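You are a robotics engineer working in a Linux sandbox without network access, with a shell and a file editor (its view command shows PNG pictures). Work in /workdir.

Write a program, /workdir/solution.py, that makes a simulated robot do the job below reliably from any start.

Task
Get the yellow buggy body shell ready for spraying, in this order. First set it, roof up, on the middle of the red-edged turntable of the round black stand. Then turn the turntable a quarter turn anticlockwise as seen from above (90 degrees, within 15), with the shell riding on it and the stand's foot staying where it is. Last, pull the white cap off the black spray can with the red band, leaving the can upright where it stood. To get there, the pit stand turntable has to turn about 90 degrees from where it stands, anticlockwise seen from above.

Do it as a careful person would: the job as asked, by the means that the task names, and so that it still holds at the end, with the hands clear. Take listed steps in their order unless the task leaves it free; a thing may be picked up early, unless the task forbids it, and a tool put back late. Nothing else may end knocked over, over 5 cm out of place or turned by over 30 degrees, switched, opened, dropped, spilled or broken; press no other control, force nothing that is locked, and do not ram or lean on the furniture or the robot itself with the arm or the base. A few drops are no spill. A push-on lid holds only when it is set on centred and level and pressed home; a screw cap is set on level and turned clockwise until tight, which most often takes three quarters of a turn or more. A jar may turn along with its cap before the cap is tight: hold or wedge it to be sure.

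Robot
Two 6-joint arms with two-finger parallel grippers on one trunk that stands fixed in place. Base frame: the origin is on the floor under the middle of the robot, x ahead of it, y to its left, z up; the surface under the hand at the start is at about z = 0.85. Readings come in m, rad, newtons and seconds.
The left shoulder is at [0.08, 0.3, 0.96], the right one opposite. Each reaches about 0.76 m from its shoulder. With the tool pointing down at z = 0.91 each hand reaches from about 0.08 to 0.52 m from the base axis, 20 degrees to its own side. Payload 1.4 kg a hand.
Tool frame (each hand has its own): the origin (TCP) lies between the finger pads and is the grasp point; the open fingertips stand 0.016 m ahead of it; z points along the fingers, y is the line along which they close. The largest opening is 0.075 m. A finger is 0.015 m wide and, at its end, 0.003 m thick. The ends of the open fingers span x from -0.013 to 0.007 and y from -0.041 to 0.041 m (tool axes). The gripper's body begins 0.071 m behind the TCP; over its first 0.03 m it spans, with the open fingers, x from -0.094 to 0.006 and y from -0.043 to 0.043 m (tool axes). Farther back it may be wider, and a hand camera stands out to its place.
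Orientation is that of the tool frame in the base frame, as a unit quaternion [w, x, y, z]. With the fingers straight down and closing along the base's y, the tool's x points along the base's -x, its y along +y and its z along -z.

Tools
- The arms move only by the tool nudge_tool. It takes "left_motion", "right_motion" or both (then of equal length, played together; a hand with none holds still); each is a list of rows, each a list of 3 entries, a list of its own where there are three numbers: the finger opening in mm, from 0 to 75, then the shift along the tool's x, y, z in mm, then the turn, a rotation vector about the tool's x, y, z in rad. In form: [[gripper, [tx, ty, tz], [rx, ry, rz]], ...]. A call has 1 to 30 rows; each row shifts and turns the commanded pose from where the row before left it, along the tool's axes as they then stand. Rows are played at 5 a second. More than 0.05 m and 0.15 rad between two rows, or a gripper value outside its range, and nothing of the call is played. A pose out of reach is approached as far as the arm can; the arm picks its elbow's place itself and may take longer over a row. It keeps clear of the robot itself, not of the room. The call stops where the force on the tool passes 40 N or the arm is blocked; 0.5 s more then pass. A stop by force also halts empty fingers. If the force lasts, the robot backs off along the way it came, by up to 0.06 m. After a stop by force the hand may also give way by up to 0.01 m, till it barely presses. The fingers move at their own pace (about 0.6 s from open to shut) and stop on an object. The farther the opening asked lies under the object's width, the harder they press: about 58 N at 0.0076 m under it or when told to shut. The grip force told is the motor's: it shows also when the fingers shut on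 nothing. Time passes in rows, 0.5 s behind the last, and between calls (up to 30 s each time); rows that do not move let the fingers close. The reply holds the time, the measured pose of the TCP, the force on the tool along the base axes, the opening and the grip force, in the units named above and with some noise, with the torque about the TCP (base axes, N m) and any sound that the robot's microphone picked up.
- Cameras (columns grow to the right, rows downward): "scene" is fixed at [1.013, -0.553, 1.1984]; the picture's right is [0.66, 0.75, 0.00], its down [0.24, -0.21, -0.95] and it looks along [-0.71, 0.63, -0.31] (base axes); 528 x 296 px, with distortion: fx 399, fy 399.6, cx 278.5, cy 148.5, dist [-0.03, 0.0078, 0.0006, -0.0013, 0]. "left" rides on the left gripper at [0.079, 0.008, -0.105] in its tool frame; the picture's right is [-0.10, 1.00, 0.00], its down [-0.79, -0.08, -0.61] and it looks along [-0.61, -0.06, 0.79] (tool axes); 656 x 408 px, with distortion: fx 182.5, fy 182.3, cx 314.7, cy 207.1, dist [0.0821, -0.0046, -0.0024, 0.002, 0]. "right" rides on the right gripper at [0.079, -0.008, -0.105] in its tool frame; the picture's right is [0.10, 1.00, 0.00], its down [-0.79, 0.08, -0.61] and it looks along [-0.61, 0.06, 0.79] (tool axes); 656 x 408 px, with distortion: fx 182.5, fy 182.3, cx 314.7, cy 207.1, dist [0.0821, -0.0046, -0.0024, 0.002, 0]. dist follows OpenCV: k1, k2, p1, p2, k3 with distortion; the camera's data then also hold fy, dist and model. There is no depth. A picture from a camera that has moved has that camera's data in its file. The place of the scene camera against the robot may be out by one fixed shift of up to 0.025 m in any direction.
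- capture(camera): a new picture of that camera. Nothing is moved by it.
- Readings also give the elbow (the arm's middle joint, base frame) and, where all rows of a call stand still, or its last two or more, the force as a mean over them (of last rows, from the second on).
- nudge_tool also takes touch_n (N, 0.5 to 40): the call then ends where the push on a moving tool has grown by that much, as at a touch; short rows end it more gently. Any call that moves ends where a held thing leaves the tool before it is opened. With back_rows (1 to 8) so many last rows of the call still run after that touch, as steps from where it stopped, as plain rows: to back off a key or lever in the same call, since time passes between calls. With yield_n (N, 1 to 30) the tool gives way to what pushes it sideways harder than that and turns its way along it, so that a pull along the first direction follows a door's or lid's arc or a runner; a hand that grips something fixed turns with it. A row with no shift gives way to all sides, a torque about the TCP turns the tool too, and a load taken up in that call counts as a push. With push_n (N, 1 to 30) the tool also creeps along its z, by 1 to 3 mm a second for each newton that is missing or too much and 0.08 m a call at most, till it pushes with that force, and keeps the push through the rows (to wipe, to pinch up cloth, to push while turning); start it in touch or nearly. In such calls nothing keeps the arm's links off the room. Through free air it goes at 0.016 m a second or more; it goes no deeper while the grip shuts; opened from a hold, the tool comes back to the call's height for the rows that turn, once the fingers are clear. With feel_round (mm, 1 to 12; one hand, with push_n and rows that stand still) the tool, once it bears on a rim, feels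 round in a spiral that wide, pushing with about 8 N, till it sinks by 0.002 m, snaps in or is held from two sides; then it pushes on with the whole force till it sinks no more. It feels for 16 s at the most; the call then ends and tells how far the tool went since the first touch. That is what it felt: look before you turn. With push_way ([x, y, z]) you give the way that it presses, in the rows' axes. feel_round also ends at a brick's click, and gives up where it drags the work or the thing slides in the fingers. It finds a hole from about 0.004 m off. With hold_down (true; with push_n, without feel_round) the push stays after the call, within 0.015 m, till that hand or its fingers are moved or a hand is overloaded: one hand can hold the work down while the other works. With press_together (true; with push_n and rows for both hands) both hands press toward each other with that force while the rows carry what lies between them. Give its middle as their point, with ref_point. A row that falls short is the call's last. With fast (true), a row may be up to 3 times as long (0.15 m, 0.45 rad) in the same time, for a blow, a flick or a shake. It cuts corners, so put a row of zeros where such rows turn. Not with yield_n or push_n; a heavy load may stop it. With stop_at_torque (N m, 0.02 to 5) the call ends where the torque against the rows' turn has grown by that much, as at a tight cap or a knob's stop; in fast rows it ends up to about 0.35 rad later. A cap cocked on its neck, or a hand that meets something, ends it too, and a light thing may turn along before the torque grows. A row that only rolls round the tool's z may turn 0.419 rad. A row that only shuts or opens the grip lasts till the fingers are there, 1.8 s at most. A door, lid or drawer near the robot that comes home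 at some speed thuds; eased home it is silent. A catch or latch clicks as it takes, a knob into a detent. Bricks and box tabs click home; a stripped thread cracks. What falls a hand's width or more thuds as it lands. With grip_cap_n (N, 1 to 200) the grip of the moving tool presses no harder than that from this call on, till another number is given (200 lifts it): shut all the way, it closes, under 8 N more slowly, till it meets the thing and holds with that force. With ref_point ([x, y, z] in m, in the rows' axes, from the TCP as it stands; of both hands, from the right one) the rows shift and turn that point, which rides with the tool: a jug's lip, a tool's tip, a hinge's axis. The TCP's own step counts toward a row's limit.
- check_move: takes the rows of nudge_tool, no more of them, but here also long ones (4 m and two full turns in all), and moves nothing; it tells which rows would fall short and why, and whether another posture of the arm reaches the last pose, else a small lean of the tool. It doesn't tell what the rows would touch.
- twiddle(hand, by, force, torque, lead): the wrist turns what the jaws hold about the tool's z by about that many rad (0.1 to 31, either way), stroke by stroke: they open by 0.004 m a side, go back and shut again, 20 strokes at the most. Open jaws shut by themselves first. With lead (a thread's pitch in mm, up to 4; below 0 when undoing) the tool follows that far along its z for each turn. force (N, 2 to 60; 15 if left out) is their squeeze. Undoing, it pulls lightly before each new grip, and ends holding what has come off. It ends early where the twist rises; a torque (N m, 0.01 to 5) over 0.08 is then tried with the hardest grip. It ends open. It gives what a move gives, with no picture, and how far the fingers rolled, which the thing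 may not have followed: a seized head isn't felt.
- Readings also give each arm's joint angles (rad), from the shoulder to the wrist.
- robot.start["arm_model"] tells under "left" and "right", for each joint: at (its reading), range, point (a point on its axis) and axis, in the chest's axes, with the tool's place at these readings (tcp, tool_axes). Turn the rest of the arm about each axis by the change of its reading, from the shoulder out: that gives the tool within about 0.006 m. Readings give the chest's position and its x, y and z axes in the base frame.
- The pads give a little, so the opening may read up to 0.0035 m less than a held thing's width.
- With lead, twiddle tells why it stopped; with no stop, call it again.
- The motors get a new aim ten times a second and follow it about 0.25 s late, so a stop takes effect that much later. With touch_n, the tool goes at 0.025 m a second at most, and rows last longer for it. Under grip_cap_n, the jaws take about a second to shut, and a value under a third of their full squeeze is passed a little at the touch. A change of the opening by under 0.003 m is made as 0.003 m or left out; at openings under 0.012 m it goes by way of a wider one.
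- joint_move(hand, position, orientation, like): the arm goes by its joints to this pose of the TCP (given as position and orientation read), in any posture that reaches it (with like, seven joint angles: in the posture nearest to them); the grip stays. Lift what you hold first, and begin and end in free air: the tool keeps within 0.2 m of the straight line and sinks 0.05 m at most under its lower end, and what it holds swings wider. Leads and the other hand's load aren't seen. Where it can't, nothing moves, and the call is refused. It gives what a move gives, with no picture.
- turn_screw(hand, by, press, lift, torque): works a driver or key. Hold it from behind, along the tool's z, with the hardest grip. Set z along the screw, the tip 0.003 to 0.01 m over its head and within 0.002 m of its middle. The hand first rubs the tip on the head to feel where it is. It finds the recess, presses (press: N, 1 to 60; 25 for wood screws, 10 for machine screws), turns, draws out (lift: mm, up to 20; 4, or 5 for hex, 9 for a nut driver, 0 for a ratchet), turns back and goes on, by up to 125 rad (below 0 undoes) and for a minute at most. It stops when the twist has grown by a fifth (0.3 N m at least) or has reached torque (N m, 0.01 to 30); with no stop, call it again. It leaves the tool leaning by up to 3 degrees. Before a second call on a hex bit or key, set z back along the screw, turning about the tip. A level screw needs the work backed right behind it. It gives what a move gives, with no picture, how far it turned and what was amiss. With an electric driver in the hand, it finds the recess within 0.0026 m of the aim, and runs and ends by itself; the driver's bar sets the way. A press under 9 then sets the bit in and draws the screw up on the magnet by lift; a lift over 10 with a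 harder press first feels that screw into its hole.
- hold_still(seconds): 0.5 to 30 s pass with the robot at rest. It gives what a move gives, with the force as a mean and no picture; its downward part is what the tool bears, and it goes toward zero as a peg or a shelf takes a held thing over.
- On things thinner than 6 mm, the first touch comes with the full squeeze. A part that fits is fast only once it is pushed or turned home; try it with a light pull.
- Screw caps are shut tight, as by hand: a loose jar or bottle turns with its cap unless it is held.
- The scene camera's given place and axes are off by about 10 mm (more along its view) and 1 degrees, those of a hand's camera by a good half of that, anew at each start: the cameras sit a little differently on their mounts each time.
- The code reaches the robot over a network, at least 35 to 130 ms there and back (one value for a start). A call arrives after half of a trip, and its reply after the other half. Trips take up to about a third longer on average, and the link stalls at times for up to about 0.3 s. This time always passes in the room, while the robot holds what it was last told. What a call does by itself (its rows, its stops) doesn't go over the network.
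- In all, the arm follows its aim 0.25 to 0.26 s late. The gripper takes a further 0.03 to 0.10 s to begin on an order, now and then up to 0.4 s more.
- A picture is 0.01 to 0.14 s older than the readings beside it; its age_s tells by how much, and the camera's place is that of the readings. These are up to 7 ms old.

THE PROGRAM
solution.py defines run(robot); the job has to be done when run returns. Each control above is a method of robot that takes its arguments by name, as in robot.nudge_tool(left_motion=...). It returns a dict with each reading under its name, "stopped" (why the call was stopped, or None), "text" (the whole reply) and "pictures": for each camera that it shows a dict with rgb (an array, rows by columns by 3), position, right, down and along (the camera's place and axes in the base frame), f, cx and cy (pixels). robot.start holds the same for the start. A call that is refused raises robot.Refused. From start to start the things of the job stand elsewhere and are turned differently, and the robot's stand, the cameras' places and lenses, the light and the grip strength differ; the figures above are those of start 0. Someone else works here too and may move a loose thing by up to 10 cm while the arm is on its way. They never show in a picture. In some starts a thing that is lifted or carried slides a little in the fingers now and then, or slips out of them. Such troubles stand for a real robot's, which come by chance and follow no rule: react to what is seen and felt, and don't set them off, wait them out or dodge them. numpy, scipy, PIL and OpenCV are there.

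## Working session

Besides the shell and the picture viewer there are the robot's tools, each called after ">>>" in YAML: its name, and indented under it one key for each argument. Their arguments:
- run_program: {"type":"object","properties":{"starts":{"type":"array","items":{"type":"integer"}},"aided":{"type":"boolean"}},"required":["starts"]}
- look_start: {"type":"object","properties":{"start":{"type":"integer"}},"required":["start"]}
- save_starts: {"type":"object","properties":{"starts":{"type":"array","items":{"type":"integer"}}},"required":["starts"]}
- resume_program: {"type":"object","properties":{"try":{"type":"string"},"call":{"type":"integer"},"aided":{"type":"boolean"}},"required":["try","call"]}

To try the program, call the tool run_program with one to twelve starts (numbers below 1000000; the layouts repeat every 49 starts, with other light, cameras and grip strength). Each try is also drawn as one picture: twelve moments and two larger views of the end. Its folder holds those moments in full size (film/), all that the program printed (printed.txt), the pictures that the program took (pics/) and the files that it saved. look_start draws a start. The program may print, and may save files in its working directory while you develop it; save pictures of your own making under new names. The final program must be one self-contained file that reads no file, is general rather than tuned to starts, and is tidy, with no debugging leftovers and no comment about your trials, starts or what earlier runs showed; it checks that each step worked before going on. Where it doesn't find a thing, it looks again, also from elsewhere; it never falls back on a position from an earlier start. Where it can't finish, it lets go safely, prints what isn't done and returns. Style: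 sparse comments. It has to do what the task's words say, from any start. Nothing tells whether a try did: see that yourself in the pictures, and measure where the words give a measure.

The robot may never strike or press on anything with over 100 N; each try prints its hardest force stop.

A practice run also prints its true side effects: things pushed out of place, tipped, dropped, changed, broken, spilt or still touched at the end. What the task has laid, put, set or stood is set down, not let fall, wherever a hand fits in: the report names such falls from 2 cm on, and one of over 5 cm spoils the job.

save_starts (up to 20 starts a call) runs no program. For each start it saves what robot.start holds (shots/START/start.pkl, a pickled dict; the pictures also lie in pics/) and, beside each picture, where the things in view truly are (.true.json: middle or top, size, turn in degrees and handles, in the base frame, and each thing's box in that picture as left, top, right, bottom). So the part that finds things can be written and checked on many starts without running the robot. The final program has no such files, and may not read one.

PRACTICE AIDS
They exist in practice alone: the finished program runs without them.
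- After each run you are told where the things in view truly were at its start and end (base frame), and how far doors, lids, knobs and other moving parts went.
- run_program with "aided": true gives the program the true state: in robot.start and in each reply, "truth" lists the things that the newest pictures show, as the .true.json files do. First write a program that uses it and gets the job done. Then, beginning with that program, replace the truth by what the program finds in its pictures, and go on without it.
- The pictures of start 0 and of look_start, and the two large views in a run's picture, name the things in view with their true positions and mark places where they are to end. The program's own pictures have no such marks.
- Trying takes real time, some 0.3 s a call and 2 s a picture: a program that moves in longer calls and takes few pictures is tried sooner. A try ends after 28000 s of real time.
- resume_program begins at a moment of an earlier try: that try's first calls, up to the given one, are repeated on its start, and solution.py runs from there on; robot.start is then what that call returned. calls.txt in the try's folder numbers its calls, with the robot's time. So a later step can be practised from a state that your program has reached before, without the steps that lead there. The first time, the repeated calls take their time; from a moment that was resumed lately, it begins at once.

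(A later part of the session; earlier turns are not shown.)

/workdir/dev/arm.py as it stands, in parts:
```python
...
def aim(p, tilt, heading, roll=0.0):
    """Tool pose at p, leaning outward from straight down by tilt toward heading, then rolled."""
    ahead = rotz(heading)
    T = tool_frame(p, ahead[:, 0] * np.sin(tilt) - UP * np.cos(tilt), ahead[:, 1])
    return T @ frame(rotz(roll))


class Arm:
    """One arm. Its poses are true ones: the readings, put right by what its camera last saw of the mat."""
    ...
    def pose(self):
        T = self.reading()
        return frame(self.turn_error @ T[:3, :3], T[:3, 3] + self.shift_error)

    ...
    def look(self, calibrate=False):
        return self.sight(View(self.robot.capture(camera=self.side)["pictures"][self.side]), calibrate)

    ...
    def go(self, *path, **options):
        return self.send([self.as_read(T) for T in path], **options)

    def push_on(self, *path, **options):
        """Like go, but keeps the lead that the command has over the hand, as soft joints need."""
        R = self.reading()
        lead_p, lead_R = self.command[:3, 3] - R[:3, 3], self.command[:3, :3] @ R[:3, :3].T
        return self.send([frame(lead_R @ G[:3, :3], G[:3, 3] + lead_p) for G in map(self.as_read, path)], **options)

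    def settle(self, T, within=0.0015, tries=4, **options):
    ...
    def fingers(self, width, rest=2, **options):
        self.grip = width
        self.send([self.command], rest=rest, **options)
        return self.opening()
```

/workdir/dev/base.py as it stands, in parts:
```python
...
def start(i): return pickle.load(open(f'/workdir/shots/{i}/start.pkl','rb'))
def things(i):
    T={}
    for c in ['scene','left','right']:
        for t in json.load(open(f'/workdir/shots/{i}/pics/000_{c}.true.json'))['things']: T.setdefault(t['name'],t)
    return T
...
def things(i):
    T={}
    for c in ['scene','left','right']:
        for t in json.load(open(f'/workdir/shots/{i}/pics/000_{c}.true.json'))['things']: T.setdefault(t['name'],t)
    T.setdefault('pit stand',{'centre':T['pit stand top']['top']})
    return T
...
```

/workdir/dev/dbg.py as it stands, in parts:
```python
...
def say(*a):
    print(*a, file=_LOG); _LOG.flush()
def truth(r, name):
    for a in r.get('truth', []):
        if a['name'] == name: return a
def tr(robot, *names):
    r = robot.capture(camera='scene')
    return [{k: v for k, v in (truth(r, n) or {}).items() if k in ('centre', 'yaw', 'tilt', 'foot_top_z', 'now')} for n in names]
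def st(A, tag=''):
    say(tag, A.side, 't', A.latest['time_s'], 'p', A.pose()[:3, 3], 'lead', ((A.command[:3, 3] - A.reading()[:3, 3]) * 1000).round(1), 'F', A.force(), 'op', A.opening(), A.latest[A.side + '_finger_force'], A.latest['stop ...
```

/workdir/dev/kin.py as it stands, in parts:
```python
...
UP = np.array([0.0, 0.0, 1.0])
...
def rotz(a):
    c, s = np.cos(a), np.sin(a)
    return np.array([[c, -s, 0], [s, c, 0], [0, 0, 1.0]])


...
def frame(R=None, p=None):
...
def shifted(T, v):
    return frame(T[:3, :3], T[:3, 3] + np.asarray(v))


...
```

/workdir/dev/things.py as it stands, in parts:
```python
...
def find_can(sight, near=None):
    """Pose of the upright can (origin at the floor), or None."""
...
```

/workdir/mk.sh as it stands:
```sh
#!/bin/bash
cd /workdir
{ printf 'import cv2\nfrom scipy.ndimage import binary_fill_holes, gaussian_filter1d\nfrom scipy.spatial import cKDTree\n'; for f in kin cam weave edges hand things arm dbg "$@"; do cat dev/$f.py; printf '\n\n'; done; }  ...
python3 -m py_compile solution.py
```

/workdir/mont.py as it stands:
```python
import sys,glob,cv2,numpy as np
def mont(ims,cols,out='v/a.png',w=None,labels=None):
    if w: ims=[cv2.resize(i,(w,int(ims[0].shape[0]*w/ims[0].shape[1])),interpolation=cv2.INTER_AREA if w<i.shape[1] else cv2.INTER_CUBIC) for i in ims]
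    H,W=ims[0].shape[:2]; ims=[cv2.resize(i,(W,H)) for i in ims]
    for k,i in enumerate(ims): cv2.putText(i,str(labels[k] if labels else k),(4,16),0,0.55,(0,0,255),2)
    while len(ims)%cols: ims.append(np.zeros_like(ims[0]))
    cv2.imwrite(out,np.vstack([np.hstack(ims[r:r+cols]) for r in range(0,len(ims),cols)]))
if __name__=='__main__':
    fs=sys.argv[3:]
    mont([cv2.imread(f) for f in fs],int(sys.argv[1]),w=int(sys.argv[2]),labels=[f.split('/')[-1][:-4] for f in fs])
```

```bash
cd /workdir; cat dev/things.py; cat dev/base.py
```

```text
def colours(rgb):
    """How yellow and how red each pixel is, with the picture's colour cast taken out."""
    im = cv2.GaussianBlur(rgb.astype(np.float32), (0, 0), 0.5)
    light = im.mean(2)
    plain = (light > 40) & (light < 220) & (np.ptp(im, axis=2) < 0.3 * light)
    if plain.sum() > 2000:
        im = im / np.median(im[plain] / light[plain, None], axis=0).astype(np.float32)
    r, g, b = im[..., 0], im[..., 1], im[..., 2]
    hue = (g - b) / np.maximum(r - b, 1)
    strength = (r - b) / (r + 15)
    yellow = np.clip(strength / 0.6, 0, 1) * np.clip((hue - 0.3) / 0.15, 0, 1) * np.clip((1.3 - hue) / 0.2, 0, 1)
    red = np.clip((r - np.maximum(g, b)) / (r + 15) / 0.5, 0, 1) * np.clip((0.42 - hue) / 0.15, 0, 1)
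    return yellow.astype(np.float32), red.astype(np.float32)


class Sight:
    """A picture with the camera's best known pose, its colour maps and what the hand hides."""

    def __init__(self, view, pose, hidden=None):
        self.view, self.pose = view, pose
        self.yellow, self.red = colours(view.rgb)
        self.gray = np.log(view.rgb.astype(np.float32).mean(2) + 12)
        self.hidden = np.zeros(view.size[::-1], np.uint8) if hidden is None else hidden

    def project(self, P):
        return self.view.project(P, self.pose)

    def shows(self, px, margin=3):
        return self.view.inside(px, margin) & (sample(self.hidden, px) == 0)

    def normals(self, P, outward):
        px = self.project(P)
        n = self.project(P + 0.001 * outward) - px
        return px, n / (np.linalg.norm(n, axis=-1, keepdims=True) + 1e-9)


# Shell, in mm: place along it (nose first), half width and height of the hull, the same of the spine and cabin.
SHELL = np.array([
    [103, 98, 80, 60, 45, 32, 15, 0, -20, -40, -55, -68, -76],
    [11.6, 14.6, 17.8, 23.9, 31.3, 40.8, 47.8, 49.0, 49.2, 48.0, 44.0, 35.0, 30.0],
    [5.5, 8.0, 10.5, 12.8, 15.0, 17.5, 21.0, 20.0, 17.0, 16.0, 16.5, 17.0, 16.5],
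    [4.2, 6.3, 9.8, 12.4, 15.7, 19.4, 22.3, 22.8, 22.9, 23.3, 22.3, 19.3, 17.1],
    [9.2, 12.1, 15.2, 17.8, 20.1, 24.7, 34.8, 43.5, 46.0, 41.2, 34.1, 28.4, 26.5]]).T / 1000
SHELL_ROUND = (0.65, 0.53)
WINDOW_CORNERS = np.array([[-30.5, 16.2, 41.4], [5.3, 14.7, 38.3], [9.5, 21.7, 27.6], [-26.8, 24.3, 27.8],
                           [6.8, 10.6, 38.1], [25.4, 14.4, 26.0]]) / 1000
WING = box((-0.1035, -0.073), (-0.049, 0.049), (0.027, 0.043))


def shell_skin(table, rounding):
    rows = np.arange(len(table))
    fine = np.column_stack([np.interp(np.arange(4 * rows[-1] + 1) / 4, rows, c) for c in table.T])
    a = np.linspace(0, np.pi, 25)
    return np.array([np.stack([fine[:, :1] + 0 * a, fine[:, 1 + 2 * k, None] * np.sign(np.cos(a)) * abs(np.cos(a)) ** e,
                               fine[:, 2 + 2 * k, None] * abs(np.sin(a)) ** e], -1) for k, e in enumerate(rounding)])


def shell_windows(corners):
    """Points on the windows' rims, each with the way into its window and the way that it faces."""
    mirror = corners * [1, -1, 1]
    rims = []
    for quad in (corners[:4], mirror[:4], np.array([corners[4], mirror[4], mirror[5], corners[5]])):
        facing = unit(np.cross(quad[2] - quad[0], quad[3] - quad[1]))
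        for a, b in zip(quad, np.roll(quad, -1, 0)):
            rims += [[a + (b - a) * u, b - a, quad.mean(0), facing * np.sign(facing[2])] for u in (0.25, 0.5, 0.75)]
    return np.array(rims).transpose(1, 0, 2)


SKIN = shell_skin(SHELL, SHELL_ROUND)
WINDOWS = shell_windows(WINDOW_CORNERS)


def shell_parts(skin=SKIN, stride=4, thin=1):
    return [skin[k, i:i + stride + 1:4, ::thin].reshape(-1, 3) for k in (0, 1) for i in range(0, skin.shape[1] - 1, stride)]


def shell_overlap(sight, S, seen):
    """Share of agreement between the yellow patch and the shell's outline at pose S."""
    C = inv(S) @ sight.pose
    body = paint(sight.view, COARSE_SHELL, C)[::2, ::2] > 0
    shown = body & (sight.hidden[::2, ::2] == 0) & (paint(sight.view, [WING], C)[::2, ::2] == 0)
    return (seen & shown).sum() / max((seen | shown).sum(), 1)


COARSE_SHELL = shell_parts(stride=12, thin=3)


def yellow_patches(sight):
    """Strongly yellow patches, largest first, with the stripes and windows in them filled."""
    strong = ((sight.yellow > 0.75) & (sight.hidden == 0)).astype(np.uint8)
    r, g, b = sight.view.rgb.astype(np.float32).transpose(2, 0, 1)
    strong = cv2.morphologyEx(strong & (g - b > 0.45 * (r - b)), cv2.MORPH_OPEN, np.ones((2, 2)))
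    count, labels, stats, _ = cv2.connectedComponentsWithStats(cv2.dilate(strong, np.ones((7, 7))))
    for k in 1 + np.argsort(-stats[1:, cv2.CC_STAT_AREA])[:4]:
        size = max(3, int(0.16 * np.sqrt(stats[k, cv2.CC_STAT_AREA]))) | 1
        disc = cv2.getStructuringElement(cv2.MORPH_ELLIPSE, (size, size))
        patch = (cv2.dilate((labels == k).astype(np.uint8), disc) > 0) & (sight.yellow > 0.55) & (sight.hidden == 0)
        patch = binary_fill_holes(cv2.morphologyEx(patch.astype(np.uint8), cv2.MORPH_CLOSE, disc))
        if patch.sum() > 120:
            yield patch & (sight.hidden == 0)


def shell_edges(sight, S, span, skin=SKIN, windows=WINDOWS):
    """Points of the shell's outline and windows at pose S (as indices), and where the picture has their edges."""
    view, C = sight.view, inv(S) @ sight.pose
    mask = paint(view, shell_parts(skin), C, zoom=2)
    rims = cv2.findContours(mask, cv2.RETR_EXTERNAL, cv2.CHAIN_APPROX_NONE)[0]
    rim = np.concatenate([c[::8, 0] for c in rims] + [np.zeros((1, 2), int)])
    soft = cv2.GaussianBlur(mask.astype(np.float32), (0, 0), 3)
    n = -np.column_stack([g[rim[:, 1], rim[:, 0]] for g in np.gradient(soft)[::-1]])
    n /= np.linalg.norm(n, axis=1, keepdims=True) + 1e-9
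    P = skin.reshape(-1, 3)
    px = view.project(P, C)
    k = cKDTree(px).query((rim + 0.5) / 2 - 0.5, 5)[1]
    k = k[np.arange(len(k)), (px[k] * n[:, None]).sum(-1).argmax(1)]
    wing = cv2.dilate(paint(view, [WING], C), np.ones((5, 5)))
    ok = sight.shows(px[k], 5) & (sample(wing, px[k]) == 0) & (P[k, 0] > -0.07)
    W, along, middle, facing = windows
    wx = view.project(W, C)
    wn = (view.project(W + 0.01 * along, C) - wx)[:, ::-1] * [1, -1]
    wn *= np.sign(((view.project(middle, C) - wx) * wn).sum(1))[:, None] / (np.linalg.norm(wn, axis=1, keepdims=True) + 1e-9)
    look = C[:3, 3] - W
    lit = ((look * facing).sum(1) > 0.45 * np.linalg.norm(look, axis=1)) & sight.shows(wx, 5) & (sample(wing, wx) == 0)
    k, px, n = np.r_[k[ok], len(P) + np.flatnonzero(lit)], np.vstack([px[k[ok]], wx[lit]]), np.vstack([n[ok], wn[lit]])
    if len(k) < 8:
        return None
    d, height = find_edges(sight.yellow, px, n, span)
    return k, px + n * d[:, None], n, np.clip(height / 0.5, 0, 1) ** 2


def fit_shell(sight, S, sigma, spans=(8, 5, 4, 3)):
    """Refines a pose of the shell; also gives the share of its edges that the picture bears out."""
    P, x = np.vstack([SKIN.reshape(-1, 3), WINDOWS[0]]), np.zeros(6)
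    for span in spans:
        edges = shell_edges(sight, nudge(S, x), span)
        if edges is None:
            return S, 0.0
        k, goal, n, w = edges
        x, r = fit_step(lambda x: sight.project(apply(nudge(S, x), P[k])), x, goal, n, w / 2, sigma, 0.4 * span)
    return nudge(S, x), ((abs(r) < 2) & (w > 0.2)).sum() / max(len(r), 30)


def climb(score, x, steps, halvings):
    x, steps = np.array(x, float), np.array(steps, float)
    best = score(x)
    for _ in range(halvings):
        for _ in range(8):
            start = best
            for move in np.vstack([np.diag(steps), -np.diag(steps)]):
                s = score(x + move)
                if s > best:
                    best, x = s, x + move
            if best == start:
                break
        steps /= 2
    return best, x


def lying(x, z):
    return frame(rotz(x[2]), [x[0], x[1], z])


def find_shell(sight, z=TABLE, near=None):
    """Pose of the shell lying roof up at height z (x toward its nose, origin under its middle), or None."""
    for patch in yellow_patches(sight):
        spots = sight.view.on_plane(np.argwhere(patch)[::5, ::-1], z + 0.018, sight.pose)
        c = np.median(spots, axis=0)
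        if not (0.15 < c[0] < 0.9 and abs(c[1]) < 0.7) or near is not None and np.hypot(*(c - near)[:2]) > 0.18:
            continue
        score = lambda x: shell_overlap(sight, lying(x, z), patch[::2, ::2])
        starts = [[c[0], c[1], a] for a in np.arange(12) * np.pi / 6]
        tried = sorted((climb(score, x, [0.012, 0.012, 0.26], 1) for x in starts), key=lambda t: -t[0])
        fits = []
        for _, x in tried[:4]:
            overlap, x = climb(score, x, [0.006, 0.006, 0.1], 3)
            if overlap > 0.55:
                S, share = fit_shell(sight, lying(x, z), [0.01, 0.01, 0.0015, 0.008, 0.008, 0.1])
                fits.append((overlap + share, S))
        if fits and max(f[0] for f in fits) > 1.2:
            return max(fits, key=lambda f: f[0])[1]
    return None


PLATE = np.array([0.055, 0.0385])
PLATE_Z = (TABLE + 0.0442, TABLE + 0.0482)
PAD = np.array([0.052, 0.035])
PAD_Z = TABLE + 0.052
FOOT_RADIUS, FOOT_Z = 0.062, TABLE + 0.007
SIDES = np.array([[1, 0], [0, 1], [-1, 0], [0, -1]])


def rectangle(half, z, count=9):
    """Points round a level rectangle, their outward directions and the directions of its sides."""
    u = np.linspace(-0.9, 0.9, count)[None, :, None]
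    run = SIDES[:, ::-1] * [-1, 1]
    lift = lambda a: np.column_stack([a.reshape(-1, 2), np.zeros(4 * count)])
    return lift((SIDES[:, None] + u * run[:, None]) * half) + UP * z, lift(SIDES[:, None] + 0 * u), lift(run[:, None] + 0 * u)


def circle(radius, z, count=48):
    a = np.arange(count) * 2 * np.pi / count
    out = np.column_stack([np.cos(a), np.sin(a), 0 * a])
    return out * radius + UP * z, out, np.cross(UP, out)


def edge_set(sight, T, shape, toward=None):
    """Pixels of a model edge and its normals in the picture, signed by a direction of the model."""
    P, out, run = shape
    px, t = sight.normals(apply(T, P), run @ T[:3, :3].T)
    n = t[:, ::-1] * [1, -1]
    way = sight.normals(apply(T, P), (out if toward is None else toward + 0 * out) @ T[:3, :3].T)[1]
    return px, n * np.sign((n * way).sum(1))[:, None]


def facing(sight, T, shape):
    look = apply(inv(T), sight.pose[:3, 3]) - shape[0]
    return (look * shape[1]).sum(1) / np.linalg.norm(look[:, :2], axis=1)


def fit_edges(sight, T, features, sigma, spans, cover=None):
    """Fits a model given as features(T) -> [(shape, toward, image, full edge height, which points)]."""
    x = np.zeros(6)
    for span in spans:
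        found = []
        for k, (shape, toward, image, full, use) in enumerate(features(nudge(T, x))):
            px, n = edge_set(sight, nudge(T, x), shape, toward)
            use = use & sight.shows(px) & (True if cover is None else sample(cover, px) == 0)
            if use.any():
                d, height = find_edges(image, px[use], n[use], span, 0.8)
                found.append((shape[0][use], px[use] + n[use] * d[:, None], n[use], np.clip(height / full, 0, 1) ** 2, np.full(use.sum(), k)))
        if not found:
            return T, np.zeros(0, bool), np.zeros(0, int)
        P, goal, n, w, kind = (np.concatenate(a) for a in zip(*found))
        x, r = fit_step(lambda x: sight.project(apply(nudge(T, x), P)), x, goal, n, w / 2, sigma, 0.4 * span)
    return nudge(T, x), (abs(r) < 1.5) & (w > 0.15), kind


def fit_stand(sight, T, spans=(5, 4, 3, 3), cover=None, sigma=(0.01, 0.01, 0.001, 0.005, 0.005, 0.1)):
    """Refines the stand's pose (x along the turntable); also counts the red edge points borne out, and those due."""
    low, high, pad = rectangle(PLATE, PLATE_Z[0]), rectangle(PAD, PLATE_Z[1]), rectangle(PAD, PAD_Z)
    foot, crown = circle(FOOT_RADIUS, TABLE), circle(FOOT_RADIUS, FOOT_Z)
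    dark = -sight.gray

    def features(T):
        near = facing(sight, T, low) > 0.15
        plate = paint(sight.view, [np.vstack([rectangle(PLATE + 0.006, z)[0] for z in (PLATE_Z[0], PAD_Z)])], inv(T) @ sight.pose)
        free = lambda shape: sample(plate, sight.project(apply(T, shape[0]))) == 0
        return [(low, None, sight.red, 0.4, near), (high, UP, sight.red, 0.4, near),
                (pad, None, dark, 0.8, facing(sight, T, pad) < -0.15),
                (foot, None, dark, 0.8, (facing(sight, T, foot) > 0.1) & free(foot)),
                (crown, UP, dark, 0.8, (facing(sight, T, crown) > 0.3) & free(crown))]

    T, good, kind = fit_edges(sight, frame(T[:3, :3], T[:3, 3] * [1, 1, 0]), features, sigma, spans, cover)
    return T, good[kind < 2].sum(), (kind < 2).sum()


def plan_view(sight, image, z, x, y):
    X, Y = np.meshgrid(x, y, indexing="ij")
    return sample(image * (sight.hidden == 0), sight.project(np.dstack([X, Y, np.full_like(X, z)])))


def peaks(score, count, gap):
    score = score.copy()
    for _ in range(count):
        i, j = np.unravel_index(score.argmax(), score.shape)
        yield i, j
        score[max(0, i - gap):i + gap, max(0, j - gap):j + gap] = -np.inf


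def find_stand(sight, near=None):
    """Pose of the stand (x along its bare turntable, origin at the floor), or None."""
    res = 0.002
    c, half = (np.array([0.55, 0.0]), 0.4) if near is None else (near[:2], 0.22)
    x, y = (np.arange(v - half, v + half, res) for v in c)
    red = plan_view(sight, sight.red, np.mean(PLATE_Z), x, y)
    g = np.arange(-40, 41) * res
    X, Y = np.meshgrid(g, g, indexing="ij")
    angles = np.arange(36) * np.pi / 36
    maps = []
    for a in angles:
        out = np.maximum(abs(X * np.cos(a) + Y * np.sin(a)) - PLATE[0], abs(Y * np.cos(a) - X * np.sin(a)) - PLATE[1])
        ring, beside = abs(out) < 0.003, (abs(out) > 0.009) & (out < 0.018)
        maps.append(cv2.filter2D(red, -1, (ring / ring.sum() - 1.5 * beside / beside.sum()).astype(np.float32), borderType=cv2.BORDER_CONSTANT))
    maps = np.array(maps)
    best = (0, None)
    for i, j in peaks(maps.max(0), 8, 6):
        T, good, due = fit_stand(sight, lying([x[i], y[j], angles[maps[:, i, j].argmax()]], 0))
        inner = sight.project(apply(T, np.vstack([rectangle(PAD * k, PAD_Z)[0] for k in (0.3, 0.55, 0.8)])))
        inner = inner[sight.shows(inner)]
        if due < 14 or good < 0.7 * due or len(inner) < 30 or sample(sight.red, inner).mean() > 0.12:
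            continue
        rough = abs(sample(sight.gray - cv2.GaussianBlur(sight.gray, (0, 0), 2), inner)).mean()
        best = max(best, (good / due + good / 72 - 4 * rough, T), key=lambda t: t[0])
    return best[1] if best[0] > 0.7 else None


CAN_RADIUS = 0.033
BAND_Z = (TABLE + 0.1335, TABLE + 0.1442)
CAP_Z = (TABLE + 0.147, TABLE + 0.199)


def fit_can(sight, T, spans=(5, 4, 3, 3), sigma=(0.01, 0.01, 0.0015, 0.005, 0.005, 1e-4), cover=None):
    """Refines the can's pose; also gives the share of the band's upper rim and of the can's sides borne out."""
    band, foot = circle(CAN_RADIUS, BAND_Z[1]), circle(CAN_RADIUS, TABLE + 0.004)
    gx, gy = (cv2.Sobel(sight.gray, cv2.CV_32F, *o) for o in ((1, 0), (0, 1)))

    def features(T):
        eye = apply(inv(T), sight.pose[:3, 3])[:2]
        turn = np.arccos(min(CAN_RADIUS / np.linalg.norm(eye), 0.99))
        out = np.array([rotz(s * turn) @ unit([*eye, 0]) for s in (1, -1)])
        line = lambda o, z: (o * CAN_RADIUS + np.outer(z, UP), np.tile(o, (len(z), 1)), np.tile(UP, (len(z), 1)))
        found = [(band, UP, sight.red, 0.4, facing(sight, T, band) > 0.25)]
        for o in out:
            found.append((line(o, np.linspace(BAND_Z[0] + 0.002, BAND_Z[1] - 0.002, 5)), None, sight.red, 0.4, np.ones(5, bool)))
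        for o in out:
            side = line(o, np.linspace(TABLE + 0.015, BAND_Z[0] - 0.02, 14))
            px, n = edge_set(sight, T, side)
            step = np.median(sample(sight.gray, px - 3 * n) - sample(sight.gray, px + 3 * n))
            found.append((side, None, sight.gray * np.sign(step), 0.7, np.ones(14, bool)))
        return found

    T, good, kind = fit_edges(sight, frame(T[:3, :3], T[:3, 3] * [1, 1, 0]), features, sigma, spans, cover)
    return T, good[kind == 0].sum(), (kind == 0).sum(), good[kind > 0].sum()


def find_can(sight, near=None):
    """Pose of the upright can (origin at the floor), or None."""
    res = 0.003
    c, half = (np.array([0.55, 0.1]), 0.36) if near is None else (near[:2], 0.15)
    x, y = (np.arange(v - half, v + half, res) for v in c)
    C = np.dstack(list(np.meshgrid(x, y, indexing="ij")) + [np.zeros((len(x), len(y)))])
    to = (sight.pose[:3, 3] - C) * [1, 1, 0]
    far = np.linalg.norm(to, axis=-1, keepdims=True)
    to /= far + 1e-9
    side = np.cross(UP, to)
    red = sight.red * (sight.hidden == 0)
    at = lambda a, r, z: sample(red, sight.project(C + r * (np.cos(a) * to + np.sin(a) * side) + UP * z))
    fan = np.linspace(-1.1, 1.1, 7)
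    score = sum(at(a, CAN_RADIUS, BAND_Z[1] - 0.003) + at(a, CAN_RADIUS, BAND_Z[0] + 0.003)
                - at(a, CAN_RADIUS, BAND_Z[1] + 0.006) - at(a, CAN_RADIUS, TABLE + 0.1) for a in fan) / 14
    score -= sum(at(s * 1.45, CAN_RADIUS + 0.005, np.mean(BAND_Z)) for s in (1, -1)) / 4
    score[far[..., 0] < 0.06] = 0
    best = (0, None)
    for i, j in peaks(score, 4, 4):
        if score[i, j] > 0.35:
            T, good, due, sides = fit_can(sight, frame(p=C[i, j]))
            if due >= 6 and good >= 0.7 * due and sides >= 10:
                best = max(best, (score[i, j] + good / due + sides / 38, T), key=lambda t: t[0])
    return best[1]
import sys,pickle,json,glob,os,time
import numpy as np, cv2
from scipy.ndimage import gaussian_filter1d, binary_fill_holes
from scipy.spatial import cKDTree
sys.path.insert(0,'/workdir')
from mont import mont
for _f in ["kin","cam","weave","edges","hand","things"]: exec(open(f'/workdir/dev/{_f}.py').read())
np.set_printoptions(precision=4,suppress=True,linewidth=200)
def start(i): return pickle.load(open(f'/workdir/shots/{i}/start.pkl','rb'))
def things(i):
    T={}
    for c in ['scene','left','right']:
        for t in json.load(open(f'/workdir/shots/{i}/pics/000_{c}.true.json'))['things']: T.setdefault(t['name'],t)
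    return T
def loadpic(f):
    d=json.load(open(f[:-4]+'.json')); d['rgb']=cv2.imread(f)[...,::-1].copy(); return d
def top(v,c,half=0.15,res=0.0005,z=0.85,pose=None):
    g=np.arange(-half,half,res); Y,X=np.meshgrid(c[1]-g,c[0]-g)
    return sample(v.rgb,v.project(np.dstack([X,Y,0*X+z]),pose))[...,::-1].copy()
def pose_of(r, side):
    w, x, y, z = r[side + "_orientation"]
    return frame(Rotation.from_quat([x, y, z, w]).as_matrix(), r[side + "_position"])
def nominal(side):
    s=1 if side=='left' else -1
    return frame(Rotation.from_matrix(np.array([[-0.098*s,-0.7872,-0.6088],[0.9952,-0.0775*s,-0.0605*s],[0,-0.6118,0.791]])).as_matrix(),[0.079,0.008*s,-0.105])
def things(i):
    T={}
    for c in ['scene','left','right']:
        for t in json.load(open(f'/workdir/shots/{i}/pics/000_{c}.true.json'))['things']: T.setdefault(t['name'],t)
    T.setdefault('pit stand',{'centre':T['pit stand top']['top']})
    return T
def overlay(v,sets,size=(520,400),pad=24,gamma=0.7,focus=None):
    q=np.vstack(sets) if focus is None else focus; q=q[v.inside(q,-30)]; c=(q.max(0)+q.min(0))/2; s=min(np.array(size)/(np.ptp(q,axis=0)+pad)); h=np.array(size)/2
    im=cv2.warpAffine((255*(v.rgb[...,::-1]/255.)**gamma).astype(np.uint8),np.array([[s,0,h[0]-s*c[0]],[0,s,h[1]-s*c[1]]]),size,flags=cv2.INTER_CUBIC)
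    for k,px in enumerate(sets):
        for u in (px-c)*s+h: cv2.circle(im,tuple(int(round(a)) for a in u),1,[(0,255,0),(255,255,0),(255,0,255),(0,255,255),(255,0,0)][k%5],-1)
    return im[::-1,::-1].copy()
```

```bash
cd /workdir; ls runs/007_start7 runs/007_start7/pics | head -80; cat runs/007_start7/calls.txt | cut -c1-150 | head -70; cat runs/007_start7/printed.txt | tail
```

```text
runs/007_start7:
calls.txt
film
film.png
log.txt
pics
printed.txt
solution.py

runs/007_start7/pics:
000_left.json
000_left.png
000_right.json
000_right.png
000_scene.json
000_scene.png
004_right.json
004_right.png
006_right.json
006_right.png
011_right.json
011_right.png
014_right.json
014_right.png
015_scene.json
015_scene.png
017_right.json
017_right.png
018_scene.json
018_scene.png
024_right.json
024_right.png
026_right.json
026_right.png
032_right.json
032_right.png
035_right.json
035_right.png
036_scene.json
036_scene.png
038_right.json
038_right.png
039_scene.json
039_scene.png
046_right.json
046_right.png
048_right.json
048_right.png
053_right.json
053_right.png
055_right.json
055_right.png
056_scene.json
056_scene.png
058_right.json
058_right.png
059_scene.json
059_scene.png
068_right.json
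068_right.png
070_right.json
070_right.png
1 1.8 s nudge_tool
2 5.7 s nudge_tool
3 5.8 s capture
4 9.2 s nudge_tool
5 9.3 s capture
6 11.4 s nudge_tool
7 12.8 s nudge_tool
8 13.7 s nudge_tool
9 13.8 s capture
10 17.3 s nudge_tool
11 17.4 s capture
12 17.7 s capture
13 19.5 s nudge_tool
14 19.6 s capture
15 19.9 s capture
16 21.6 s nudge_tool
17 22.4 s nudge_tool
18 23.8 s nudge_tool
19 25.4 s nudge_tool
20 25.6 s capture
21 27.3 s nudge_tool
22 27.5 s capture
23 29.6 s nudge_tool
24 31.1 s nudge_tool
25 31.9 s nudge_tool
26 32.7 s nudge_tool
27 32.9 s capture
28 36.4 s nudge_tool
29 36.5 s capture
30 36.8 s capture
31 38.8 s nudge_tool
32 38.9 s capture
33 39.2 s capture
34 40.9 s nudge_tool
35 42.2 s nudge_tool
36 43.0 s nudge_tool
37 44.9 s nudge_tool
38 46.5 s nudge_tool
39 46.6 s capture
40 48.4 s nudge_tool
41 48.5 s capture
42 50.7 s nudge_tool
43 52.1 s nudge_tool
44 53.0 s nudge_tool
45 53.1 s capture
46 55.2 s nudge_tool
47 55.4 s capture
48 55.6 s capture
49 57.7 s nudge_tool
50 57.8 s capture
51 58.1 s capture
52 59.7 s nudge_tool
53 60.5 s nudge_tool
54 61.4 s nudge_tool
55 62.2 s nudge_tool
56 63.0 s nudge_tool
57 65.0 s nudge_tool
58 66.7 s nudge_tool
59 66.8 s capture
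60 68.7 s nudge_tool
61 68.9 s capture
Traceback (most recent call last):
  File "solution.py", line 824, in run
    S = find_shell(R.look()); say('S', S[:3, 3], np.degrees(np.arctan2(S[1, 0], S[0, 0])), R.area)
                                       ~^^^^^^^
TypeError: 'NoneType' object is not subscriptable
```

View /workdir/runs/007_start7/film.png

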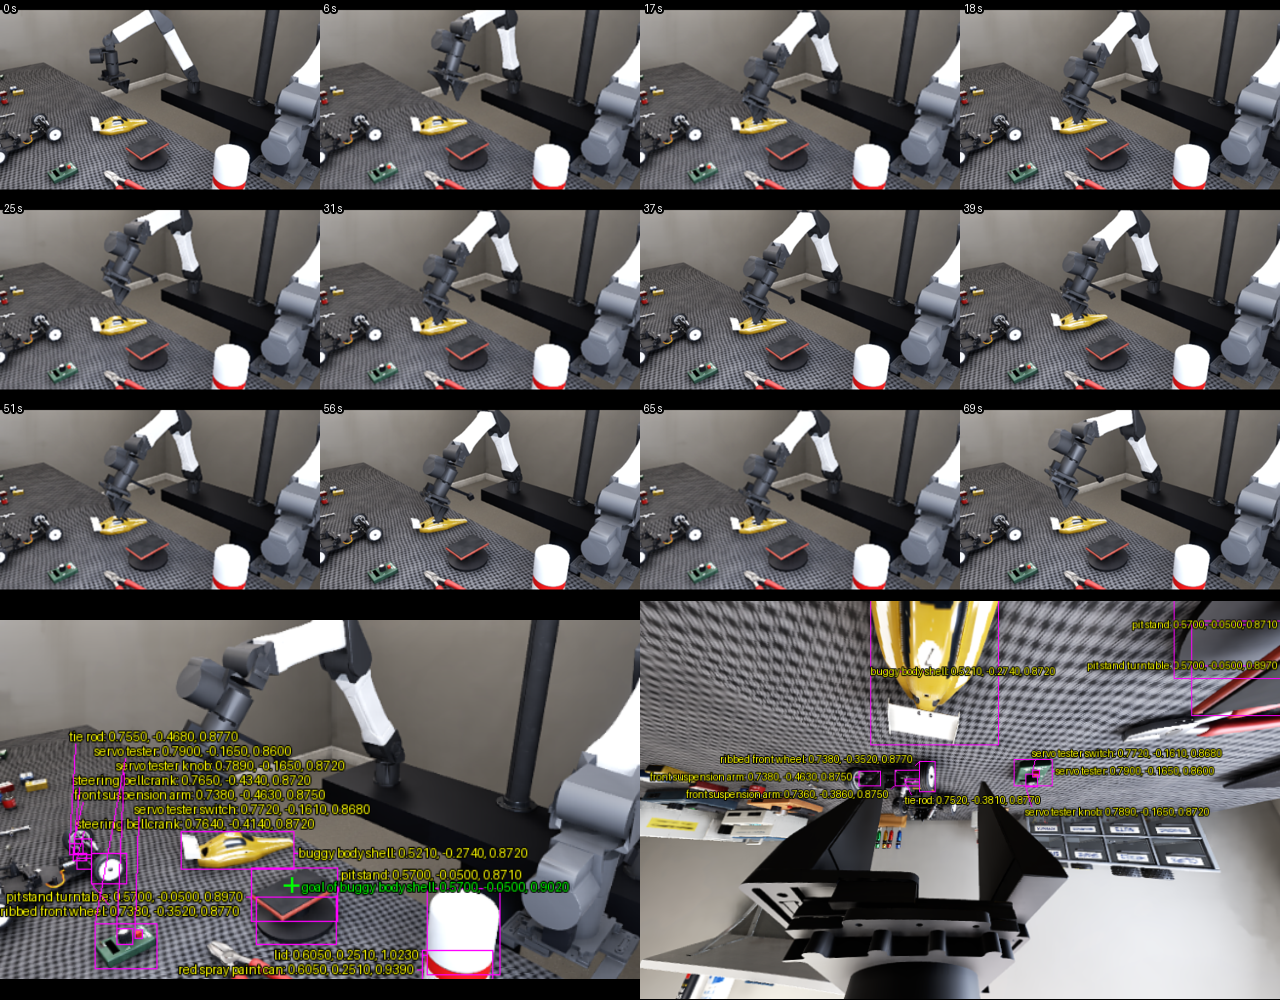

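```bash
cd /workdir; cat > dev/t20.py <<'E'
exec(open('/workdir/dev/base.py').read())
for i in range(49):
    T=things(i); s=start(i)
    sh=T.get('buggy body shell'); c=T.get('red spray paint can'); st=T['pit stand']
    f=lambda t:np.round(t['centre'][:2],3) if t else None
    print(i,'stand',f(st),'shell',f(sh),sh and round((sh['yaw']-90+180)%360-180),'can',f(c),c and round(np.hypot(c['centre'][0]-.06,c['centre'][1]+.3),3))
print(json.dumps(things(0)['red spray paint can']),json.dumps(things(0)['lid']),json.dumps(things(0)['pit stand turntable']))
print(start(0)['arm_model']['left']['range'])
E
python3 dev/t20.py
```

```text
0 stand [ 0.52 -0.05] shell [ 0.542 -0.24 ] 113 can [0.548 0.181] 0.685
1 stand [ 0.62 -0.05] shell [ 0.635 -0.245] 136 can [0.589 0.192] 0.722
2 stand [0.52 0.  ] shell [ 0.538 -0.158] 176 can [0.468 0.209] 0.652
3 stand [0.62 0.  ] shell [ 0.669 -0.139] -179 can [0.554 0.221] 0.718
4 stand [ 0.57 -0.05] shell [ 0.627 -0.279] -180 can [0.511 0.163] 0.646
5 stand [ 0.57 -0.05] shell [ 0.58  -0.271] -172 can [0.465 0.091] 0.563
6 stand [ 0.57 -0.1 ] shell [ 0.503 -0.426] 35 can [0.426 0.104] 0.545
7 stand [ 0.57 -0.05] shell [ 0.521 -0.271] 156 can [0.605 0.251] 0.775
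8 stand [ 0.62 -0.05] shell [ 0.631 -0.327] -97 can [0.603 0.161] 0.712
9 stand [ 0.52 -0.05] shell [ 0.542 -0.242] 100 can [0.437 0.255] 0.671
10 stand [ 0.57 -0.05] shell [ 0.544 -0.255] 98 can [0.501 0.094] 0.591
11 stand [0.57 0.  ] shell [ 0.537 -0.189] 178 can [0.602 0.213] 0.746
12 stand [0.57 0.  ] shell [ 0.495 -0.169] 170 can [0.615 0.275] 0.799
13 stand [ 0.52 -0.05] shell [ 0.432 -0.235] 10 can [0.545 0.263] 0.743
14 stand [ 0.62 -0.05] shell [ 0.671 -0.292] 95 can [0.501 0.116] 0.606
15 stand [0.52 0.  ] shell [ 0.524 -0.259] 160 can [0.439 0.251] 0.669
16 stand [0.57 0.  ] shell [ 0.529 -0.297] 143 can [0.437 0.255] 0.671
17 stand [ 0.57 -0.05] shell [ 0.57  -0.301] 28 can [0.506 0.076] 0.583
18 stand [0.62 0.1 ] shell [ 0.63  -0.175] -40 can [0.501 0.294] 0.74
19 stand [ 0.57 -0.05] shell [ 0.542 -0.251] 175 can [0.591 0.084] 0.655
20 stand [ 0.57 -0.05] shell [ 0.584 -0.406] 27 can [0.501 0.246] 0.702
21 stand [ 0.57 -0.05] shell [ 0.55  -0.249] 87 can [0.499 0.082] 0.582
22 stand [0.62 0.  ] shell [ 0.567 -0.354] 45 can [0.522 0.157] 0.65
23 stand [ 0.57 -0.1 ] shell [ 0.606 -0.337] -64 can [0.449 0.116] 0.57
24 stand [ 0.62 -0.05] shell [ 0.572 -0.371] 163 can [0.562 0.207] 0.713
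25 stand [ 0.57 -0.05] shell [ 0.562 -0.216] 14 can [0.618 0.242] 0.778
26 stand [ 0.62 -0.1 ] shell [ 0.56  -0.306] 114 can [0.637 0.104] 0.704
27 stand [ 0.52 -0.05] shell [ 0.48  -0.265] 158 can [0.416 0.213] 0.624
28 stand [ 0.57 -0.05] shell [ 0.511 -0.24 ] -69 can [0.435 0.121] 0.564
29 stand [ 0.57 -0.05] shell [ 0.552 -0.366] 52 can [0.599 0.102] 0.672
30 stand [0.57 0.  ] shell [ 0.558 -0.29 ] -136 can [0.457 0.181] 0.624
31 stand [0.57 0.  ] shell [ 0.552 -0.363] 149 can [0.476 0.252] 0.691
32 stand [ 0.52 -0.1 ] shell [ 0.498 -0.417] 70 can [0.564 0.172] 0.691
33 stand [ 0.62 -0.05] shell [ 0.541 -0.284] -108 can [0.602 0.267] 0.784
34 stand [ 0.62 -0.1 ] shell [ 0.559 -0.302] 109 can [0.535 0.159] 0.661
35 stand [ 0.62 -0.05] shell [ 0.639 -0.268] -44 can [0.587 0.081] 0.65
36 stand [ 0.57 -0.05] shell [ 0.479 -0.268] 117 can [0.574 0.246] 0.75
37 stand [ 0.57 -0.05] shell [ 0.478 -0.258] -84 can [0.481 0.243] 0.687
38 stand [ 0.57 -0.05] shell [ 0.566 -0.258] -93 can [0.446 0.222] 0.649
39 stand [ 0.52 -0.05] shell [ 0.411 -0.358] 112 can [0.379 0.168] 0.566
40 stand [ 0.62 -0.1 ] shell [ 0.593 -0.458] -133 can [0.629 0.095] 0.693
41 stand [ 0.62 -0.1 ] shell [ 0.631 -0.315] 121 can [0.584 0.042] 0.626
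42 stand [ 0.57 -0.1 ] shell [ 0.571 -0.324] -94 can [0.605 0.153] 0.709
43 stand [ 0.62 -0.1 ] shell [ 0.545 -0.308] -149 can [0.539 0.11 ] 0.631
44 stand [ 0.57 -0.1 ] shell [ 0.579 -0.311] -47 can [0.551 0.097] 0.631
45 stand [ 0.62 -0.05] shell [ 0.556 -0.329] -8 can [0.568 0.268] 0.762
46 stand [ 0.62 -0.05] shell [ 0.604 -0.329] -20 can [0.495 0.119] 0.604
47 stand [ 0.57 -0.1 ] shell [ 0.524 -0.35 ] 75 can [0.516 0.113] 0.615
48 stand [ 0.57 -0.05] shell [ 0.596 -0.289] 85 can [0.502 0.197] 0.665
{"name": "red spray paint can", "centre": [0.548, 0.181, 0.939], "size": [0.066, 0.066, 0.179], "yaw": -96.0, "tilt": 0, "foot_top_z": [0.85, 1.029], "box": [376, 105, 412, 173]} {"name": "lid", "centre": [0.548, 0.181, 1.023], "size": [0.066, 0.066, 0.051], "yaw": -96.0, "tilt": 0, "foot_top_z": [0.997, 1.049], "box": [382, 79, 415, 108]} {"name": "pit stand turntable", "centre": [0.52, -0.05, 0.897], "handles": [[0.468, -0.05, 0.897]], "moves": "turns", "axis": [0.0, 0.0, 1.0], "pivot": [0.52, -0.05, 0.85], "now": -0.0, "shut_open": [0.0, 360.0], "box": [279, 156, 347, 185]}
[[-2.58309, 3.01942], [-1.53589, 2.05949], [0.0, 0.0], [0.03491, 3.05433], [-1.53589, 1.53589], [0.03491, 3.10669], [-2.05949, 2.05949]]
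```

```bash
cd /workdir; cat > dev/e4.py <<'E'
def run(robot):
    latest = dict(robot.start)
    L = Arm(robot, 'left', latest)
    c = np.array(truth(robot.start, 'red spray paint can')['centre'])
    head = np.arctan2(c[1] - 0.3, c[0] - 0.06); d = rotz(head)[:, 0]
    L.go(shifted(L.pose(), [0, 0, 0.1]))
    L.go(aim(c * [1, 1, 0] - 0.12 * d + UP * 1.06, 0.5, head))
    C = find_can(L.look(True)); say('C', C[:3, 3], c, L.area)
    G = aim(C[:3, 3] * [1, 1, 0] + UP * 1.028, 0.8, head)
    L.go(G @ frame(p=[0, 0, -0.07]))
    C = find_can(L.look()); say('C', C[:3, 3], c, L.area)
    G = aim(C[:3, 3] * [1, 1, 0] + UP * 1.028, 0.8, head)
    L.settle(G @ frame(p=[0, 0, -0.05])); L.look()
    L.push_on(G, step=0.006); L.settle(G); st(L, 'at'); L.look()
    say(tr(robot, 'red spray paint can', 'lid'))
    for cap in (5, 10, 15):
        L.fingers(0, rest=6, grip_cap_n=cap); st(L, f'shut {cap}')
    L.look()
    say(tr(robot, 'red spray paint can', 'lid'))
    for h in (0.01, 0.02, 0.03):
        L.push_on(shifted(G, [0, 0, h]), step=0.004, rest=2); st(L, f'up {h}')
        say(tr(robot, 'red spray paint can', 'lid'))
    L.look()
    L.go(G, step=0.004); L.settle(G); st(L, 'down')
    L.fingers(75)
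    L.go(G @ frame(p=[0, 0, -0.07]), step=0.01)
E
./mk.sh e4
```

```text
(no output)
```

>>> run_program:
  starts: [5]
  aided: true

```text
start 5: the program ran to its end; ended at 39 s after 34 calls; force stops 0; side effects: none; picture: runs/008_start5/film.png
truly, at the start (base frame, m): buggy body shell middle [0.58, -0.271, 0.872], turned -82.0 degrees; pit stand top top [0.57, -0.05, 0.902], turned -90.0 degrees; pit stand turntable middle [0.57, -0.05, 0.897], turned to -0.0 degrees (shut 0.0, open 360.0); red spray paint can middle [0.465, 0.091, 0.939], turned -118.0 degrees; lid middle [0.465, 0.091, 1.023], turned -118.0 degrees; pit stand middle [0.57, -0.05, 0.871], turned -90.0 degrees; kitchen scale tare button middle [0.704, 0.185, 0.869], slid to -0.0 (shut 0.0, open 0.002); ribbed front wheel middle [0.738, -0.352, 0.877], turned -3.0 degrees; steering knuckle middle [0.738, -0.358, 0.877], turned to -0.0 degrees (shut -25.0, open 25.0); front suspension arm middle [0.736, -0.386, 0.875], turned to -0.1 degrees (shut -2.0, open 11.0); tie rod middle [0.752, -0.381, 0.877], slid to -0.0 (shut -0.007, open 0.007); front suspension arm middle [0.738, -0.463, 0.875], turned to -0.1 degrees (shut -2.0, open 11.0); steering knuckle middle [0.74, -0.49, 0.877], turned to -0.0 degrees (shut -25.0, open 25.0); tie rod middle [0.755, -0.468, 0.877], slid to -0.0 (shut -0.007, open 0.007); ribbed front wheel middle [0.74, -0.5, 0.877], turned 0.0 degrees; kitchen scale middle [0.79, 0.24, 0.859], turned -90.0 degrees
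truly, at the end (base frame, m): buggy body shell middle [0.58, -0.271, 0.872], turned -82.0 degrees; pit stand top top [0.57, -0.05, 0.902], turned -90.0 degrees; pit stand turntable middle [0.57, -0.05, 0.897], turned to -0.0 degrees (shut 0.0, open 360.0); red spray paint can middle [0.476, 0.084, 0.939], turned -119.0 degrees; lid middle [0.476, 0.084, 1.023], turned -119.0 degrees; pit stand middle [0.57, -0.05, 0.871], turned -90.0 degrees; ribbed front wheel middle [0.738, -0.352, 0.877], turned -3.0 degrees; steering knuckle middle [0.738, -0.358, 0.877], turned to -0.0 degrees (shut -25.0, open 25.0); front suspension arm middle [0.736, -0.386, 0.875], turned to -0.1 degrees (shut -2.0, open 11.0); pliers middle [0.688, 0.008, 0.858], turned -84.0 degrees; kitchen scale tare button middle [0.704, 0.185, 0.869], slid to -0.0 (shut 0.0, open 0.002); tie rod middle [0.752, -0.381, 0.877], slid to -0.0 (shut -0.007, open 0.007); front suspension arm middle [0.738, -0.463, 0.875], turned to -0.1 degrees (shut -2.0, open 11.0); steering knuckle middle [0.74, -0.49, 0.877], turned to -0.0 degrees (shut -25.0, open 25.0); tie rod middle [0.755, -0.468, 0.877], slid to -0.0 (shut -0.007, open 0.007); ribbed front wheel middle [0.74, -0.5, 0.877], turned 0.0 degrees
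truly, parts that move: pit stand turntable turns from 0 (shut) to 360 (open) degrees: -0 at the start, -0 to -0 on the way, -0 at the end; kitchen scale tare button slides from 0 (shut) to 2 (open) mm: -0 at the start, -0 to -0 on the way, -0 at the end; steering knuckle turns from -25 (shut) to 25 (open) degrees: -0 at the start, -0 to -0 on the way, -0 at the end; front suspension arm turns from -2 (shut) to 11 (open) degrees: -0.1 at the start, -0.1 to -0.1 on the way, -0.1 at the end; tie rod slides from -7 (shut) to 7 (open) mm: -0 at the start, -0 to -0 on the way, -0 at the end; front suspension arm turns from -2 (shut) to 11 (open) degrees: -0.1 at the start, -0.1 to -0.1 on the way, -0.1 at the end; steering knuckle turns from -25 (shut) to 25 (open) degrees: -0 at the start, -0 to -0 on the way, -0 at the end; servo tester switch slides from 0 (shut) to 8 (open) mm: 0 at the start, 0 to 0 on the way, 0 at the end
```

```bash
cd /workdir; cat runs/008_start5/log.txt; ls runs/008_start5/pics/*left.png; python3 mont.py 3 520 $(ls runs/008_start5/pics/*left.png | tail -6)
```

```text
C [ 0.4672  0.0823 -0.0005] [0.465 0.091 0.939] 0.05751153
C [ 0.4684  0.0868 -0.0009] [0.465 0.091 0.939] 0.03870988
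at left t 17.1 p [0.4687 0.0863 1.0259] lead [-2.6  1.8  2.2] F [ 3.3 -1.8  2.1] op 0.0749 0.0  
[{'centre': [0.465, 0.091, 0.939], 'yaw': -118.0, 'tilt': 0, 'foot_top_z': [0.85, 1.029]}, {'centre': [0.465, 0.091, 1.023], 'yaw': -118.0, 'tilt': 0, 'foot_top_z': [0.997, 1.049]}]
shut 5 left t 20.4 p [0.4689 0.0875 1.0243] lead [-2.8  0.6  2.4] F [ 3.  -2.1  0.9] op 0.0655 6.4  
shut 10 left t 22.4 p [0.4689 0.0875 1.0243] lead [-2.8  0.6  2.4] F [ 3.3 -1.8  1. ] op 0.0655 7.1  
shut 15 left t 24.4 p [0.4689 0.0868 1.024 ] lead [-2.8  1.3  2.7] F [ 2.5 -0.3 -0.3] op 0.065 16.1  
[{'centre': [0.465, 0.091, 0.939], 'yaw': -118.0, 'tilt': 0, 'foot_top_z': [0.85, 1.029]}, {'centre': [0.465, 0.091, 1.023], 'yaw': -118.0, 'tilt': 0, 'foot_top_z': [0.997, 1.049]}]
up 0.01 left t 26.7 p [0.4625 0.0898 1.0263] lead [ 3.1 -1.7 14.4] F [-1.6  1.1 -5.3] op 0.065 15.9  
[{'centre': [0.461, 0.093, 0.941], 'yaw': -118.0, 'tilt': 2, 'foot_top_z': [0.85, 1.031]}, {'centre': [0.458, 0.094, 1.024], 'yaw': -118.0, 'tilt': 2, 'foot_top_z': [0.997, 1.051]}]
up 0.02 left t 29.1 p [0.4605 0.0907 1.0391] lead [11.  -5.6 23.4] F [-1.6  1.6 -4.4] op 0.065 16.2  
[{'centre': [0.458, 0.095, 0.953], 'yaw': -119.0, 'tilt': 2, 'foot_top_z': [0.863, 1.044]}, {'centre': [0.456, 0.095, 1.037], 'yaw': -119.0, 'tilt': 2, 'foot_top_z': [1.01, 1.064]}]
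up 0.03 left t 31.6 p [0.4678 0.0869 1.0539] lead [0. 0. 0.] F [-4.   2.1 -6.7] op 0.065 15.8  
[{'centre': [0.469, 0.089, 0.968], 'yaw': -119.0, 'tilt': 4, 'foot_top_z': [0.876, 1.06]}, {'centre': [0.463, 0.091, 1.051], 'yaw': -119.0, 'tilt': 4, 'foot_top_z': [1.023, 1.08]}]
down left t 35.6 p [0.4682 0.0866 1.0272] lead [-5.   2.1  2.3] F [ 8.2 -3.6 -0.8] op 0.065 16.2  
runs/008_start5/pics/000_left.png
runs/008_start5/pics/003_left.png
runs/008_start5/pics/006_left.png
runs/008_start5/pics/011_left.png
runs/008_start5/pics/018_left.png
runs/008_start5/pics/024_left.png
runs/008_start5/pics/032_left.png
```

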